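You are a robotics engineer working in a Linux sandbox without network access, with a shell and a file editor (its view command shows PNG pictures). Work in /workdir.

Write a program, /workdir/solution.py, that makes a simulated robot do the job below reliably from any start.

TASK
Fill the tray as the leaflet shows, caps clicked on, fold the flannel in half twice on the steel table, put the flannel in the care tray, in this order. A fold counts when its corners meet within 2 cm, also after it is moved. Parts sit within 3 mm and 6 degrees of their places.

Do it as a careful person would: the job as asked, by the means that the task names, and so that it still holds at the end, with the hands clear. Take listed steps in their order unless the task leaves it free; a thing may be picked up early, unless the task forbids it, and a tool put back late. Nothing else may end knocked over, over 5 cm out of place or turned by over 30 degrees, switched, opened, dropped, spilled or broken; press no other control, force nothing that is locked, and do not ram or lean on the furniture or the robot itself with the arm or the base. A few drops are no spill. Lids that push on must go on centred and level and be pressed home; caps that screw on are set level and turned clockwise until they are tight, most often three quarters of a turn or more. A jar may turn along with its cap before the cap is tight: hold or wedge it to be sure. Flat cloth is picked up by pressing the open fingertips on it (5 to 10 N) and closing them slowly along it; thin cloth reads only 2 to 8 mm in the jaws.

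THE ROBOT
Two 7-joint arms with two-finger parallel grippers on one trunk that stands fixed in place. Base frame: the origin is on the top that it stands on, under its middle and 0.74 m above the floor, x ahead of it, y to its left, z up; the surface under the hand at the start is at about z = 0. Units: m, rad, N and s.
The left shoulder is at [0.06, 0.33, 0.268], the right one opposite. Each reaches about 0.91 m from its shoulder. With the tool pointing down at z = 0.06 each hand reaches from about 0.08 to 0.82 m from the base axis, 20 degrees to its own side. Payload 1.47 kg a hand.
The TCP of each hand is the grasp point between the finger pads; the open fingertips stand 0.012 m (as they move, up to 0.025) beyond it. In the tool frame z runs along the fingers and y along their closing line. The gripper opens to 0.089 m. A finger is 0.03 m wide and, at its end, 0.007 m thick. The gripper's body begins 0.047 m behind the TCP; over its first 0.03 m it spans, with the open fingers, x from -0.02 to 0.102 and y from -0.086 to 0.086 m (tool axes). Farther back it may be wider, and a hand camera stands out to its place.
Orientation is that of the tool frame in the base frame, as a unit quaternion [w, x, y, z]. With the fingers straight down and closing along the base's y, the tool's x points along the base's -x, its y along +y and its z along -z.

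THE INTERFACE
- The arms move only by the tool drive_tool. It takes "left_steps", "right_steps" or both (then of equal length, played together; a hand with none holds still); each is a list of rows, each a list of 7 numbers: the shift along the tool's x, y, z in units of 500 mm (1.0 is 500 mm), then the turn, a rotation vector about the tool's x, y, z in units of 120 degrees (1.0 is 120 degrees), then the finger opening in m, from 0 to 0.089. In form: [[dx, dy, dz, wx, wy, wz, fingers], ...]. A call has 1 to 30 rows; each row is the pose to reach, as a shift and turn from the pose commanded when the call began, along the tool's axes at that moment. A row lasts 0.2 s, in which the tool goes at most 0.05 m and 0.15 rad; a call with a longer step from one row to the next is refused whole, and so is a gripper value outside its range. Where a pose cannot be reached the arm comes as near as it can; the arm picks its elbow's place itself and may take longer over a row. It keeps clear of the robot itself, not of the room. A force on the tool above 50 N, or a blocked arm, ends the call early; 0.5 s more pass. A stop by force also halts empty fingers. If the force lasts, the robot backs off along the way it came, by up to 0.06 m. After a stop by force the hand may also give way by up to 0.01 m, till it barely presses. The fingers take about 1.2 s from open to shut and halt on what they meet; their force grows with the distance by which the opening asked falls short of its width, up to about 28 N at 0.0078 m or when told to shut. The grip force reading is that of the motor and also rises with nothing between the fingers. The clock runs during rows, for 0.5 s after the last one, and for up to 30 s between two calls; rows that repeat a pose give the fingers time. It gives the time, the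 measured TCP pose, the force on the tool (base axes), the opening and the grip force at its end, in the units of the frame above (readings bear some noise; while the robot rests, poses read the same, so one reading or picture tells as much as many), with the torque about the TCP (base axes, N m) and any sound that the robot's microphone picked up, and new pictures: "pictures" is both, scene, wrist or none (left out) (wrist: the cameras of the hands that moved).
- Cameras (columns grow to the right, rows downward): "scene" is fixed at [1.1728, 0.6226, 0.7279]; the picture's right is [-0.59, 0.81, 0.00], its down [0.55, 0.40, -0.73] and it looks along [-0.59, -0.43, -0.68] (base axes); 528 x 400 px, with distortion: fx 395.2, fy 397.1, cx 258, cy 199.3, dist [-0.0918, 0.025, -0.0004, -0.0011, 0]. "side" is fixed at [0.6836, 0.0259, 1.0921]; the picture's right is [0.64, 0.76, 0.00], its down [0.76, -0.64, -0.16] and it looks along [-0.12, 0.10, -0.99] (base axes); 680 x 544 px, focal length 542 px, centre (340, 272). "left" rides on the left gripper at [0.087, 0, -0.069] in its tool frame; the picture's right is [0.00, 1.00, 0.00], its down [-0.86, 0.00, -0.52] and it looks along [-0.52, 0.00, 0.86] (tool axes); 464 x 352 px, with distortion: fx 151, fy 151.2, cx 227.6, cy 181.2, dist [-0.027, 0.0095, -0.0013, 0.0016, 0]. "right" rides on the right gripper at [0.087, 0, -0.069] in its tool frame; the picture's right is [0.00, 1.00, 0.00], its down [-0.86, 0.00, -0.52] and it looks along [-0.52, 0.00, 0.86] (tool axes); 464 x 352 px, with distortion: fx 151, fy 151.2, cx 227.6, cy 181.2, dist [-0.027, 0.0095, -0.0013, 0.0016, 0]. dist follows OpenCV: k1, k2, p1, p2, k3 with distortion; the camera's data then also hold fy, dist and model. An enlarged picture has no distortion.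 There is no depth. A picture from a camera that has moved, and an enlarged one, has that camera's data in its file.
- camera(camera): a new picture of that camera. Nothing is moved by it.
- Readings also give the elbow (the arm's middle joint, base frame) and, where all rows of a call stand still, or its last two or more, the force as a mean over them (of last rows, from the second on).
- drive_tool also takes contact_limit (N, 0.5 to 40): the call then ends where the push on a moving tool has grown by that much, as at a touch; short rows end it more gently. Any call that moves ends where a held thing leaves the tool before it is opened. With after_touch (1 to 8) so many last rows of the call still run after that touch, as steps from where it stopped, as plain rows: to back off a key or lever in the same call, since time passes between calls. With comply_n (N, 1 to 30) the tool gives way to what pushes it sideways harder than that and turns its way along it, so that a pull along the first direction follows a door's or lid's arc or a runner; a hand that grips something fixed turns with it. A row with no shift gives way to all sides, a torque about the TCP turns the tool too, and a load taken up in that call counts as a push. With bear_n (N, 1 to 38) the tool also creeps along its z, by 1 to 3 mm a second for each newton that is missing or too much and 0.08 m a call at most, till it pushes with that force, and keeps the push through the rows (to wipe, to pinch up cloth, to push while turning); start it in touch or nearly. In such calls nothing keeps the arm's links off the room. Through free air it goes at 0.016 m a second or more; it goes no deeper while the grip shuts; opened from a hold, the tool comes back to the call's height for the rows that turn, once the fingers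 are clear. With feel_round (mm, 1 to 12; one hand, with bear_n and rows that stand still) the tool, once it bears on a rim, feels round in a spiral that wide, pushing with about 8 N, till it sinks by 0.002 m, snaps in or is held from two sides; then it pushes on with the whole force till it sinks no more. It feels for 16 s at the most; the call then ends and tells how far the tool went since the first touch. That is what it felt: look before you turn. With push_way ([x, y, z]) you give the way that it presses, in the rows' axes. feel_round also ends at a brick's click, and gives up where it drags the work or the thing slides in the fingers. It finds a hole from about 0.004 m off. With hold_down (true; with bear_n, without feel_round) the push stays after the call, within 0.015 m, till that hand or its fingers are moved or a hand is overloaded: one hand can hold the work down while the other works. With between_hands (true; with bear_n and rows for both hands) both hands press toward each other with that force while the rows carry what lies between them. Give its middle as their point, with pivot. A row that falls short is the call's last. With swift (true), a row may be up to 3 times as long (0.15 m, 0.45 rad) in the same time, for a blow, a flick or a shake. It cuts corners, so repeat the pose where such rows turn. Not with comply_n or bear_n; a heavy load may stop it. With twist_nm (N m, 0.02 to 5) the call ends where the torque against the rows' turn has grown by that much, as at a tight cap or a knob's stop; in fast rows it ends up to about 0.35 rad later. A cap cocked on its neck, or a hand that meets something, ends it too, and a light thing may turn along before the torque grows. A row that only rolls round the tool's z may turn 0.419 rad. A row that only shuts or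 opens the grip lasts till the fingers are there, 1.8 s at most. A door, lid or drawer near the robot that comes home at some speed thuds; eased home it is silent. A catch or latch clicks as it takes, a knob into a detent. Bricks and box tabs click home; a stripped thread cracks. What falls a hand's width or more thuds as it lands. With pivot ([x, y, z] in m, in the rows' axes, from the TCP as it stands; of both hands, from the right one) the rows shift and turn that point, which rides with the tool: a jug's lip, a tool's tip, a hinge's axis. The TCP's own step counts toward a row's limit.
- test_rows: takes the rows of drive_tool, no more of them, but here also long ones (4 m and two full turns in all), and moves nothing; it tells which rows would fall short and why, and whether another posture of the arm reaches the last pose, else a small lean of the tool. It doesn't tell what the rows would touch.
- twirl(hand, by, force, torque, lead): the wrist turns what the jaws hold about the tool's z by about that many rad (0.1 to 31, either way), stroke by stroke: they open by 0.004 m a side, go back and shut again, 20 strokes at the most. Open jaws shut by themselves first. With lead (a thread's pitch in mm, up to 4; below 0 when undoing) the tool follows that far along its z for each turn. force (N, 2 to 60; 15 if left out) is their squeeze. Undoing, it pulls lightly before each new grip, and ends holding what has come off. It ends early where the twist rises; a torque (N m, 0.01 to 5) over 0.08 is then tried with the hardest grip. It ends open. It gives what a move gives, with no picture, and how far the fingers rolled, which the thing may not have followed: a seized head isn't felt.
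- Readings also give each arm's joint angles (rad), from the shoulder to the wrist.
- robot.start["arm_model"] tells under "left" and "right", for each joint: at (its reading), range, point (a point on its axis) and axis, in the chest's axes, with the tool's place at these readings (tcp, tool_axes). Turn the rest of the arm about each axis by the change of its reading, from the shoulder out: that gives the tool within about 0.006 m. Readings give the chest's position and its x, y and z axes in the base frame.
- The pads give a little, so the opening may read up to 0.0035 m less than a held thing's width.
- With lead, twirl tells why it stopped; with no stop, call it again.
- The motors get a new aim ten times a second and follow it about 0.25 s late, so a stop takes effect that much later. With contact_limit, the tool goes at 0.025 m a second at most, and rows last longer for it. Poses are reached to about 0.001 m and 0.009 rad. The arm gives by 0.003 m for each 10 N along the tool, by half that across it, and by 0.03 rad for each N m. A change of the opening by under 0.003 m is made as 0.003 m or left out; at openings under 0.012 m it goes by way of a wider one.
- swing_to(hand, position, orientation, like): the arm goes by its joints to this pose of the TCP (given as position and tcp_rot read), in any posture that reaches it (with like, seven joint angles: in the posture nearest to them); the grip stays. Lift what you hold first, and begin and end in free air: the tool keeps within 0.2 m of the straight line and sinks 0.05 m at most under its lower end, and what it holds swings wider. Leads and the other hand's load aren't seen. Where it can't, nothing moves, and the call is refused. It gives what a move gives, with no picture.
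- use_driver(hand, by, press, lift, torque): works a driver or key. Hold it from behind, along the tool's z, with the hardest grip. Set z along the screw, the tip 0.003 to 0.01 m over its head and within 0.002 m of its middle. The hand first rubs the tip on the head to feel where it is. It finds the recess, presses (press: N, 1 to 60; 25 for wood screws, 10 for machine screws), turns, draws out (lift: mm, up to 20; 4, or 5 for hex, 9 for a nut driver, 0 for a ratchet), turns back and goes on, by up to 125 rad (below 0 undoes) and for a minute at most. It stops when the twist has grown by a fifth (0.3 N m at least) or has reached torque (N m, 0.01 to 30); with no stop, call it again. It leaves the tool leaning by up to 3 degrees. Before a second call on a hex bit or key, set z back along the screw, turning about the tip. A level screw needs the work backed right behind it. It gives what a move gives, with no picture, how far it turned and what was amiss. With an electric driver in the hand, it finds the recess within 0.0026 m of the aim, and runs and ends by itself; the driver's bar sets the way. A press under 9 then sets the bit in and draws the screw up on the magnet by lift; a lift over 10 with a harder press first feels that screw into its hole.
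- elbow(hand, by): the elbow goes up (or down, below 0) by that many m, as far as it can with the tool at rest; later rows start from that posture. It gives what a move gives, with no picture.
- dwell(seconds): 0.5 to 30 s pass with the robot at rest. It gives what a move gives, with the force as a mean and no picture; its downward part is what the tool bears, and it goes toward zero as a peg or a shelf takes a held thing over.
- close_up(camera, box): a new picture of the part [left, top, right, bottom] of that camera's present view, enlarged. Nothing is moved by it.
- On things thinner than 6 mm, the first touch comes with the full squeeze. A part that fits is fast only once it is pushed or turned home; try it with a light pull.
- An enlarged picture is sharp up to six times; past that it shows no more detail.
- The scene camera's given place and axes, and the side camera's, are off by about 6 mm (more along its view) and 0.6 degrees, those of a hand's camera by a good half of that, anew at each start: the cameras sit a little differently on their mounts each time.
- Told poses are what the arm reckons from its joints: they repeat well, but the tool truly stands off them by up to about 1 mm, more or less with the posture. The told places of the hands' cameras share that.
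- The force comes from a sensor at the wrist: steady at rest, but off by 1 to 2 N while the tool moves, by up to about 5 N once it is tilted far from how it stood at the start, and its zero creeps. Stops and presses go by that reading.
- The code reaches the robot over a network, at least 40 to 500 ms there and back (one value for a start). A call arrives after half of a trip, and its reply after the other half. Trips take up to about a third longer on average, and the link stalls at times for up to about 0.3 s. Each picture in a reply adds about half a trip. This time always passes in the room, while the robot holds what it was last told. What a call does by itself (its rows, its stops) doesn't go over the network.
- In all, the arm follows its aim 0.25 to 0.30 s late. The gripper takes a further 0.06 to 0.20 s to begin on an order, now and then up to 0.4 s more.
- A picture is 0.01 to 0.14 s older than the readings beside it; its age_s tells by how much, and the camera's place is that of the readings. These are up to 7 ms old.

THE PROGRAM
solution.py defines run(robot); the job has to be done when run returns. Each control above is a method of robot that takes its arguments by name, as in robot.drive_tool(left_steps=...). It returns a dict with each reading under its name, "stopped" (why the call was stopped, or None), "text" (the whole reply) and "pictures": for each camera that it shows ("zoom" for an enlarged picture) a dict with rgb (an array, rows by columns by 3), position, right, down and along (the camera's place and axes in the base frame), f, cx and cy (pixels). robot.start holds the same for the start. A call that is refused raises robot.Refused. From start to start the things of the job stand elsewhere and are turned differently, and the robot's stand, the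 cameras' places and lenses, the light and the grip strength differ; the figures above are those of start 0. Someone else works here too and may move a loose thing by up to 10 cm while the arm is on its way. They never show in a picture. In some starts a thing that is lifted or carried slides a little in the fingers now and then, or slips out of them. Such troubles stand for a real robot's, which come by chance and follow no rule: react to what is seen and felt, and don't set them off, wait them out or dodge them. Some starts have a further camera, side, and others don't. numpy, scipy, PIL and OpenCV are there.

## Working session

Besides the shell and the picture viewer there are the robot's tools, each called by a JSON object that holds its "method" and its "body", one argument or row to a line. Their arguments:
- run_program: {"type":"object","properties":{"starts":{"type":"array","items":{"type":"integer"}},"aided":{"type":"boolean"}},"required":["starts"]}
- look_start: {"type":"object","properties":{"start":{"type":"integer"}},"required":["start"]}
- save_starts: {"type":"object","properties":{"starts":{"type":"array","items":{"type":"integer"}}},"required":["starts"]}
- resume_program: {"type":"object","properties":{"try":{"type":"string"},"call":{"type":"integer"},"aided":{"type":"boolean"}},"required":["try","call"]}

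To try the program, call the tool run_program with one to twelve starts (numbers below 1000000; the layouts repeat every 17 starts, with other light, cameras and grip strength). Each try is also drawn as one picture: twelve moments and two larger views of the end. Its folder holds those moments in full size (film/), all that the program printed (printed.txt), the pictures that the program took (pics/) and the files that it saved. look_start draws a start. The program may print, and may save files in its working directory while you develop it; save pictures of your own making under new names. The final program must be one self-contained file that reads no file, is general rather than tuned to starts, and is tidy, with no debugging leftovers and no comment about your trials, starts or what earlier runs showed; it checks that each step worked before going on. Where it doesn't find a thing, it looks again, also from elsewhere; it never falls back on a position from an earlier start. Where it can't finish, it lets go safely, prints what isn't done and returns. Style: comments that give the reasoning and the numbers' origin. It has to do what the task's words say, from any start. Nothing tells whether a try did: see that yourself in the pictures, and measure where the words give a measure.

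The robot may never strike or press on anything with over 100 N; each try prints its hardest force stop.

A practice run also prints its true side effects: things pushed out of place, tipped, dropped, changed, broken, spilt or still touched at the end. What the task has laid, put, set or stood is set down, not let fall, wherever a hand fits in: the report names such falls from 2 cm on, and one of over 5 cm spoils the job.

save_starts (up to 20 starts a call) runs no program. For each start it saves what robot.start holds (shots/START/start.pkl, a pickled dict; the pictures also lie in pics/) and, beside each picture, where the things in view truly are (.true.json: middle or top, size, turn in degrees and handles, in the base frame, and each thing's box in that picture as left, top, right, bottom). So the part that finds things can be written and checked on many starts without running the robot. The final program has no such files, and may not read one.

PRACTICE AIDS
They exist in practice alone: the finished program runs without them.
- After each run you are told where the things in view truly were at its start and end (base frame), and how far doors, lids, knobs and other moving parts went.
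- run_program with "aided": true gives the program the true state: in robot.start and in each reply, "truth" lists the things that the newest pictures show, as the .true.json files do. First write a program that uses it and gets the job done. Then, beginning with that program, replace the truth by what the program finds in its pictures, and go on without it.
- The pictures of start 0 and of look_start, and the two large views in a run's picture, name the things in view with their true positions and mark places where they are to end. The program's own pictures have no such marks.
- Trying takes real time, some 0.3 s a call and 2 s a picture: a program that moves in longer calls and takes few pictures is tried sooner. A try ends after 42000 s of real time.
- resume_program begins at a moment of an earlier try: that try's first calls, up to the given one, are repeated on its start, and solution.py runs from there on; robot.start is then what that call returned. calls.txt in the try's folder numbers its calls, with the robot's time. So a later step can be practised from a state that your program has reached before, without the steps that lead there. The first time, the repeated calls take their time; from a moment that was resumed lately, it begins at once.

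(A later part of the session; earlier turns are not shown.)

```bash
cd /workdir; wc -l w/src/*; ls w runs
```

```text
  133 w/src/a_head.py
  142 w/src/b_arms.py
  209 w/src/c_view.py
  197 w/src/d_things.py
  135 w/src/d_tscene.py
   89 w/src/e_pilot.py
  160 w/src/e_scout.py
  367 w/src/f_tray.py
   86 w/src/g_shape.py
  388 w/src/h_flannel.py
   19 w/src/z_run.py
 1925 total
runs:
002_start0
003_start0
004_start7
005_start18
005_start19
005_start22
005_start28
005_start32
005_start34
006_start1
006_start11
006_start12
006_start15
006_start2
006_start3
006_start6
006_start9
007_start1
007_start10
007_start12
007_start15
007_start2
007_start3
007_start6
007_start9
008_start1
008_start10
008_start11
008_start12
008_start15
008_start16
008_start2
008_start3
008_start4
008_start6
008_start7
008_start9
009_start102
009_start103
009_start104
009_start105
009_start106
009_start107
009_start109
009_start111
009_start113
009_start114
009_start115
009_start117
010_start102
010_start103
010_start104
010_start105
010_start106
010_start107
010_start109
010_start111
010_start113
010_start114
010_start115
010_start117
011_start204
011_start205
011_start206
011_start208
011_start209
011_start211
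011_start213
011_start214
011_start215
011_start217
011_start219
011_start220
013_start342
013_start347
013_start352
013_start355
013_start359
013_start364
013_start369
013_start372
013_start376
013_start381
013_start386
013_start389
015_start352
015_start369
015_start386
015_start403
015_start420
015_start437
015_start454
015_start471
015_start488
015_start505
015_start522
015_start539
016_start342
016_start355
016_start359
016_start369
016_start372
016_start376
016_start386
016_start389
016_start403
016_start437
016_start454
016_start471

w:
arm.py
b6.sh
build.py
cam.py
cl0.py
cl1.py
col.py
d11.py
dat.py
dev.py
dry.py
dryx.py
e1.py
e2.py
e3.py
e4.py
e5.py
e6.py
fake.py
fk.sh
fl.sh
h1.py
h2.py
h3.py
keys.py
lg.sh
lib0.py
m1.png
m2.png
mkkeys.py
mont.py
plan.py
post.py
post2.py
ring.py
src
sub.py
t1.py
t10.py
t2.py
t3.py
t4.py
t5.py
t6.py
t7.py
t8.py
t9.py
v1.py
vs.py
x0.py
x1.py
x2.py
x3.py
xk.py
```

```bash
cd /workdir; cat w/src/h_flannel.py
```

```text
# ---------------------------------------------------------------- the flannel

SITE_Y = 0.205  # from the table's edge to the middle of the spread flannel, which is short of the mast
HOVER_Z = 0.14
HANG_Z = 0.37  # here the flannel hangs free by two corners
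SPAN = 0.115  # half the hands' distance at which its edge is still slack
LOOSE = 0.016  # the opening at which the fingers begin to let go
# Spreading: (way beyond the site, height).  The hem lands first and the rest is drawn out after it.
DRAW = ((0.195, HANG_Z), (0.165, 0.32), (-0.07, 0.08), (-0.13, 0.04))
# Folding: (share of the way, height).  The fingers hold it 0.1 m from the fold, and stay within that.
ARC = ((0.15, 0.055), (0.42, 0.115), (0.58, 0.115), (0.88, 0.072))
# Laying the folded flannel down: (way still to go, height).  It hangs 0.14 m below the TCP and must clear the bottles.
DRAPE = ((0.12, 0.26), (0.125, 0.16), (0.115, 0.118), (0.045, 0.074))
P = dict(thick2=0.0, lay2=(0.029, 0.0), along=0.045, lay3=(0.03, 0.0))


def level(xy, z, yaw, opening=0.0):
    """A pose with the fingers straight down."""
    return np.array([*xy, z, yaw, 0, 0, opening])


@dataclass
class Pinch:
    """How a hand takes cloth, or lets it go.

    One fingertip stays on the spot.  The other sweeps inward as the fingers shut, or back as they
    open, and the hand leans to keep that one lower by drop.  With no inward, both move alike.
    """
    spot: np.ndarray
    yaw: float
    opening: float
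    inward: np.ndarray = field(default_factory=lambda: np.zeros(2))
    drop: float = 0.0
    least: float = 0.0  # the opening at which the spot lies midway between the fingertips

    def pose(self, z, opening=None):
        """The pose with the spot at this height."""
        opening = self.opening if opening is None else opening
        side = np.round(across(way(self.yaw)) @ self.inward)
        # Leaning by more than 22 degrees, the gripper's body would come down on the table.
        roll = side * np.arcsin(np.clip(self.drop / (opening + 0.007), -0.375, 0.375))
        spot = tool_axes(self.yaw, 0, roll) @ [0, side * (self.least - opening) / 2, tip_length(opening)]
        return np.r_[at_height(self.spot, z) - spot, self.yaw, 0, roll, opening]

    def low(self):
        """The pose with the fingertips about to touch."""
        return self.pose(self.drop + 0.006)

    def holding(self, z):
        return np.r_[self.pose(z, self.least)[:6], 0]


class Folder:
    """Spreads the flannel out, folds it twice and lays it in the tray."""

    def __init__(self, arms, eyes, scene, pilot, scout):
        self.arms, self.eyes, self.scene, self.pilot, self.scout = arms, eyes, scene, pilot, scout
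        self.xy = None  # where the flannel is expected
        self.tried = []  # pairs of tips that did not lead to a spread flannel
        self.taken = {}  # by hand, the pinch by which it holds the flannel

    def fold_and_stow(self):
        """Look, and take the step that fits; whatever is not a neat fold of our own is spread out anew."""
        steps = (self.first_fold, self.second_fold, self.stow)
        done = 0
        for _ in range(24):
            try:
                shape = self.look(min(done, 2))
                if done == 3 and self.is_stowed(shape):
                    return
                done = next((folds for folds in range(min(done, 2), -1, -1) if self.is_ready(shape, folds)), None)
                if done is None or not steps[done](shape):
                    done = 0
                    self.spread(shape)
                else:
                    done += 1
            except Trouble as trouble:
                print(f"Setback with the flannel: {trouble}")
                self.put_back()
        raise Trouble("it does not come out neatly")

    def is_ready(self, shape, folds):
        """Whether it has so many neat folds and lies on the table, about as it was laid."""
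        corners = shape.corners(self.scene.table.yaw)
        return (shape.is_folded(folds, self.scene.table.yaw) and not self.scene.ground(shape.middle)
                and abs(nearest_turn(heading(corners[1] - corners[0]) - self.scene.table.yaw, 0)) < rad(25))

    def is_stowed(self, shape):
        tray = self.scene.tray
        return (np.all(np.abs(tray.to_own(shape.points) - [0, BAY_Y]) < BAY_HALF + 0.008)
                and shape.is_folded(2, tray.yaw))

    def outline(self, xy, z, reach):
        """The flannel round a place, as the left camera sees it from where it is."""
        view = self.eyes.close(at_height(xy, z), reach)
        return Shape(view, view.cloth(self.scene.tray_tone), xy, z)

    def look(self, folds):
        """The whole flannel from above, with the right hand out of the way."""
        self.pilot.travel("right", ASIDE["right"])
        for _ in range(4):
            if self.xy is None:
                self.scene.find_cloth(self.scout.find_tray())
                if not self.scene.cloth.n:
                    continue
                self.xy = (self.scene.cloth.mins + self.scene.cloth.maxes) / 2
            xy, self.xy = self.xy, None
            self.pilot.travel("left", self.scout.station(xy, 0.22 if folds == 2 else 0.31, rad(15), WIDE))
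            shape = self.outline(xy, 0.004 + 0.005 * folds, 0.17 if folds == 2 else 0.25)
            self.xy = shape.middle
            if shape.whole or np.linalg.norm(shape.middle - xy) < 0.015:
                return shape
        raise Trouble("it is not to be seen whole")

    def corner(self, expected, outward, aside):
        """A corner as seen from close by; outward and aside are the ways out over its two edges."""
        x, y = np.array([outward, aside]) @ (self.outline(expected, 0.008, 0.06).points - expected).T
        end = x[(np.abs(y + 0.028) < 0.013) & (np.abs(x) < 0.03)]
        side = y[(np.abs(x - np.median(end) + 0.018) < 0.01) & (np.abs(y) < 0.02)] if len(end) else end
        if min(len(end), len(side)) < 4:
            raise Trouble("its corner is not where it was")
        return expected + np.median(end) * outward + np.median(side) * aside

    def gap(self, paths):
        """The least room that the hands have at these poses, to each other and to the things; -1 if out of reach."""
        gaps = []
        for poses in zip(*paths.values()):
            poses = dict(zip(paths, poses))
            for hand, pose in poses.items():
                axes = tool_axes(*pose[3:6])
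                if abs(pose[3] - azimuth(hand, pose)) > WRIST_TURN or not reachable(hand, pose[:3], axes):
                    return -1
                gaps.append(self.scene.room(pose[:3] + hand_points(pose[6]) @ axes.T, self.scene.others(), False))
            gaps.append(self.pilot.apart({**ASIDE, **poses}))
        return min(gaps)

    def hover(self, pinches, paths):
        """Bring the hands over their pinches; paths are what is to follow."""
        if "left" not in pinches:
            self.pilot.travel("left", ASIDE["left"], HOVER_Z)
        for hand, pinch in pinches.items():
            self.pilot.travel(hand, pinch.pose(0.1), HOVER_Z, [pinch.low(), *paths[hand]])

    def take(self, pinches, paths, force, least):
        """Press the open fingertips on the cloth, shut them slowly and go to the first pose of the paths."""
        arms = self.arms
        arms.move({hand: [pinch.pose(0.055)] for hand, pinch in pinches.items()})
        arms.move({hand: [pinch.low()] for hand, pinch in pinches.items()}, step=0.005, contact_limit=5)
        arms.move({hand: [np.full(7, KEEP)] * 5 for hand in pinches}, bear_n=force)
        heights = {hand: arms.position(hand)[2] - pinch.pose(0)[2] for hand, pinch in pinches.items()}
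        self.taken = pinches
        # Shut faster than 4 mm a row, the fingertips slide over the cloth.
        arms.move({hand: [pinch.pose(heights[hand], opening) for opening in np.r_[np.arange(pinch.opening, 0, -0.004)[1:], 0, 0]]
                   for hand, pinch in pinches.items()}, bear_n=force)
        arms.move({hand: path[:1] for hand, path in paths.items()}, 0.025)
        if min(map(arms.width, pinches)) < least:
            raise Trouble("the fingers did not get it")

    def lay(self, pinches, z):
        """Open one finger only, so that the end in the fingers falls out flat after it."""
        self.taken = {}
        self.arms.fingers(list(pinches), LOOSE)
        self.arms.move({hand: [pinch.pose(z, opening) for opening in np.r_[np.linspace(LOOSE, pinch.opening, 8)[1:], pinch.opening]]
                        for hand, pinch in pinches.items()})
        self.rise(pinches)

    def rise(self, hands):
        self.arms.move({hand: [[KEEP, KEEP, max(self.arms.position(hand)[2], 0.11), *[KEEP] * 4]] for hand in hands}, 0.025)

    def put_back(self):
        """After a setback, let down what is still held, and leave the hands open and clear."""
        arms = self.arms
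        holding = {hand: pinch for hand, pinch in self.taken.items() if arms.width(hand) > 0.001}
        self.taken = {}
        for hand in set(HANDS) - set(holding):
            arms.fingers([hand], max(arms.opening[hand], 0.05))
            self.pilot.travel(hand, ASIDE[hand]) if holding else self.rise([hand])
        if len(holding) == 1:
            arms.move({hand: [level(pinch.spot, KEEP, pinch.yaw)] for hand, pinch in holding.items()}, 0.025)
        if holding:
            arms.move({hand: [level([KEEP, KEEP], 0.055, KEEP)] for hand in holding}, 0.025, contact_limit=8)
            arms.fingers(list(holding), 0.05)
            self.rise(holding)

    # ---- spreading

    def site(self):
        """Where to spread it: 2.5 cm short of the tray, and no farther out than the right hand reaches well."""
        table = self.scene.table
        nearest = table.to_own(self.scene.tray.to_base(SQUARE * TRAY_HALF))[:, 0].min()
        return Frame(table.to_base([min(nearest - SIDE / 2 - 0.025, 0.24), SITE_Y]), table.yaw)

    def hanging(self, hand, span, beyond, z):
        """The pose in which a hand holds its corner of the edge that is laid nearest to the table's edge."""
        site, side = self.site(), 1 if hand == "left" else -1
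        return level(site.to_base([side * span, beyond]), z, site.yaw - rad(90 + 45 * side))

    def plan_lift(self, tips):
        """Pinches for these tips (place and inward heading, by hand) and paths that hang the flannel up, or None."""
        ends = {hand: self.hanging(hand, SPAN * (len(tips) - 1), 0.15, HANG_Z) for hand in tips}
        middle = np.mean([xy for xy, _ in tips.values()], 0)
        turn = 0.0
        if len(tips) == 2:
            # Turned farther than this, the arms would cross.
            turn = nearest_turn(self.scene.table.yaw - heading(tips["left"][0] - tips["right"][0]), rad(-45))
            if not rad(-140) < turn < rad(50):
                return None
        # Shut along the line that halves a corner, the fingers get the very corner.
        for skew, inset in ((0, 0.015), (20, 0.015), (-20, 0.015), (40, 0.015), (-40, 0.015), (0, 0.035)):
            pinches, paths = {}, {}
            for hand, (xy, inward) in tips.items():
                side, end = 1 if hand == "left" else -1, ends[hand]
                yaw = nearest_turn(inward + side * rad(90 + skew), end[3] - turn, np.pi * len(tips))
                pinches[hand] = pinch = Pinch(xy + inset * way(inward), yaw, 0.06)
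                # The hands go round each other, not past each other.
                spoke, goal = pinch.spot - middle, np.mean([pose[:2] for pose in ends.values()], 0)
                paths[hand] = [level(middle + share * (goal - middle) + way(heading(spoke) + share * turn)
                                     * np.interp(share, [0, 0.6], [np.linalg.norm(spoke), SPAN * (len(tips) - 1)]),
                                     z, yaw + share * (end[3] - yaw))
                               for share, z in ((0, 0.09), (0, 0.2), (0.25, 0.29), (0.5, 0.34), (0.75, HANG_Z))] + [end]
            if self.gap({hand: [pinches[hand].low(), *paths[hand]] for hand in tips}) > 0:
                return pinches, paths
        return None

    def choose_tips(self, shape):
        """The tips that are likeliest the two ends of one edge; now and then one tip, which shakes up what lies double."""
        options = [(likeness - 1.5, {hand: index}) for index, likeness in shape.tips.items() for hand in HANDS]
        for right in shape.tips:
            for left in shape.tips:
                places = shape.points[[right, left]]
                if np.linalg.norm(places[1] - places[0]) > 0.16:
                    options.append((shape.tips[right] + shape.tips[left] + shape.edge_likeness(right, left),
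                                    {"right": right, "left": left}))

        def merit(option):
            places = shape.points[list(option[1].values())]
            return option[0] - sum(len(old) == len(places) and np.abs(old - places).max() < 0.04 for old in self.tried)

        for _, choice in sorted(options, key=merit, reverse=True):
            tips = {hand: (shape.points[index], shape.inward(index)) for hand, index in choice.items()}
            if self.plan_lift(tips):
                self.tried.append(shape.points[list(choice.values())])
                return tips
        raise Trouble("there is no room to take it")

    def from_above(self, xy, inward):
        """A tip as seen from straight above, where its unknown height does not shift it."""
        self.pilot.travel("left", self.scout.station(xy, 0.17, rad(15), WIDE))
        shape = self.outline(xy, 0.004, 0.11)
        near = [(likeness - np.linalg.norm(shape.points[index] - xy) / 0.05, index) for index, likeness in shape.tips.items()]
        merit, index = best(near + [(0, None)])
        return (shape.points[index], shape.inward(index)) if merit > 0 else (xy, inward)

    def spread(self, shape):
        """Hang it up by two corners, and draw it out over the table."""
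        arms = self.arms
        tips = self.choose_tips(shape)
        pinches, paths = self.plan_lift({hand: self.from_above(*tip) for hand, tip in tips.items()}) or self.plan_lift(tips)
        self.hover(pinches, {hand: path + [self.hanging(hand, SPAN, *DRAW[-1])] for hand, path in paths.items()})
        self.take(pinches, paths, 7, 0.0012)
        arms.move({hand: path[1:] for hand, path in paths.items()}, 0.035)
        span = 0.0
        if len(tips) == 2:
            arms.move({hand: [self.hanging(hand, SPAN + 0.02, 0.15, HANG_Z)] for hand in tips}, 0.005, contact_limit=2)
            span = np.linalg.norm(arms.position("left") - arms.position("right")) / 2 - 0.003
        arms.move({hand: [self.hanging(hand, span, *point) for point in DRAW] for hand in tips}, 0.035)
        self.taken = {}
        arms.fingers(list(tips), 0.05)
        self.rise(tips)
        self.xy = self.site().xy
        # If it has not opened, the same edge would only bring the same again.
        self.tried.append(self.site().to_base(SQUARE[:2] * SIDE / 2))

    # ---- folding

    def arc(self, pinch, landing, z):
        """The path that carries what a pinch takes over to where it is let go."""
        return [level(pinch.spot + share * (landing.spot - pinch.spot), height, pinch.yaw)
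                for share, height in ARC] + [landing.holding(z)]

    def first_fold(self, shape):
        """Each hand takes a far corner to the corner at the table's edge; tells whether there was room for that."""
        corners = shape.corners(self.scene.table.yaw)
        # The second fold will push the inner layer out by pi times its thickness, 21 mm.
        # Laid askew by half of that, it stands out alike at both its ends.
        askew = 0.006 * unit(corners[0] - corners[1])
        options = []
        for turn in (np.pi, 0):
            pinches, landings = {}, {}
            for hand, order in (("left", [2, 1, 3, 0]), ("right", [3, 0, 2, 1])):
                start, end, other_start, other_end = corners[order]
                ahead, inward = unit(end - start), unit(other_start - start)
                spot = start + 0.04 * inward + 0.046 * ahead
                yaw = nearest_turn(heading(across(ahead)), heading(inward) + turn * (hand == "left"), np.pi)
                pinches[hand] = Pinch(spot, nearest_turn(yaw, azimuth(hand, spot)), 0.05, ahead)
                # The lower half is drawn along by some 7 mm.
                landings[hand] = Pinch(end + 0.04 * unit(other_end - end) - 0.038 * ahead + askew,
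                                       pinches[hand].yaw, 0.075, -ahead, least=LOOSE)
            paths = {hand: self.arc(pinches[hand], landings[hand], 0.017) for hand in HANDS}
            options.append((self.gap({hand: [pinches[hand].low(), *paths[hand], landings[hand].pose(0.017)] for hand in HANDS}),
                            pinches, landings, paths))
        gap, pinches, landings, paths = best(options)
        if gap < -0.003:
            return False
        self.hover(pinches, paths)
        self.take(pinches, paths, 7, 0.002)
        self.arms.move({hand: path[1:] for hand, path in paths.items()}, 0.025)
        self.lay(landings, 0.017)
        self.xy = [0.375, 0.375, 0.125, 0.125] @ corners
        return True

    def second_fold(self, shape):
        """The left hand takes both layers at the end by the tray to the other end; tells whether there was room."""
        corners = shape.corners(self.scene.table.yaw)
        ahead = unit(corners[0] + corners[3] - corners[1] - corners[2])
        aside = across(ahead)
        yaw = nearest_turn(heading(aside), azimuth("left", shape.middle))
        z = P["lay2"][0]

        def plan(start, end):
            pinch = Pinch(start + 0.055 * ahead - 0.07 * aside, yaw, 0.06, ahead, P["thick2"])
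            # The outer layer is to end 10 mm short, and the pinch draws the corners in by 4 mm.
            landing = Pinch(end - P.get("short", 0.062) * ahead - 0.066 * aside, yaw, 0.075, -ahead, P["lay2"][1], LOOSE)
            return pinch, landing, self.arc(pinch, landing, z)

        # The stiff fold draws the lower half along, by 10 to 30 mm.
        start, end = corners[1], corners[0] + 0.02 * ahead
        pinch, landing, path = plan(start, end)
        if self.gap({"left": [pinch.low(), *path, landing.pose(z)]}) < -0.003:
            return False
        self.hover({"left": pinch}, {"left": path})
        start = self.corner(start, -ahead, aside)
        pinch, landing, path = plan(start, end)
        self.take({"left": pinch}, {"left": path}, 9, 0.004)
        self.arms.move({"left": path[1:]}, 0.025)
        for _ in range(3):
            aim, end = end, self.corner(end, ahead, aside)
            _, landing, path = plan(start, end)
            self.arms.move({"left": path[-1:]}, 0.01)
            if np.linalg.norm(end - aim) < 0.004:
                break
        self.lay({"left": landing}, z)
        self.xy = end - 0.075 * (ahead + aside)
        return True

    # ---- into the tray

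    def plan_stow(self, corner, outward):
        """The pinch at the open end of the folded flannel, the path into the bay and the landing there."""
        tray, aside = self.scene.tray, across(outward)
        spot = corner - 0.052 * outward - P["along"] * aside
        # The outer fingertip runs on the table, below the four layers, and scoops their ends up together.
        pinch = Pinch(spot, nearest_turn(heading(aside), azimuth("left", spot)), 0.056, -outward, 0.011)
        z, options = FLOOR_Z + P["lay3"][0], []
        for quarter in range(4):
            drawn = way(tray.yaw + quarter * np.pi / 2)
            end = tray.to_base([0, BAY_Y]) + 0.022 * drawn + (0.075 - P["along"]) * across(drawn)
            landing = Pinch(end, nearest_turn(heading(across(drawn)), azimuth("left", end)), 0.064, -drawn, P["lay3"][1], LOOSE)
            path = [level(spot - back * outward, height, pinch.yaw) for back, height in ((0.025, 0.075), (0.07, 0.175), (0.1, 0.26))]
            path += [level(end - back * drawn, height, landing.yaw) for back, height in DRAPE] + [landing.holding(z)]
            gap = self.gap({"left": [pinch.low(), *path, landing.pose(z)]})
            # The bay is 3 cm longer along the row of sockets.
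            options.append((min(gap, 0.012) - 0.003 * (quarter % 2) - 0.0003 * abs(landing.yaw - pinch.yaw), path, landing))
        gap, path, landing = best(options)
        return (pinch, path, landing) if gap > -0.005 else None

    def stow(self, shape):
        """Tells whether there was room for it."""
        scene = self.scene
        self.pilot.travel("left", self.scout.station(scene.tray.xy, 0.24))
        if not self.scout.follow_tray(self.eyes.close(at_height(scene.tray.xy, DECK_Z), 0.18)):
            self.scout.find_tray()
        corners = shape.corners(scene.table.yaw)
        outward = unit(corners[0] + corners[3] - corners[1] - corners[2])
        plan = self.plan_stow(corners[0], outward)
        if plan:
            self.hover({"left": plan[0]}, {"left": plan[1]})
            plan = self.plan_stow(self.corner(corners[0], outward, across(outward)), outward)
        if not plan:
            return False
        pinch, path, landing = plan
        self.take({"left": pinch}, {"left": path}, 10, 0.008)
        self.arms.move({"left": path[1:]}, 0.025)
        self.lay({"left": landing}, FLOOR_Z + P["lay3"][0])
        self.xy = scene.tray.to_base([0, BAY_Y])
        return True
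```

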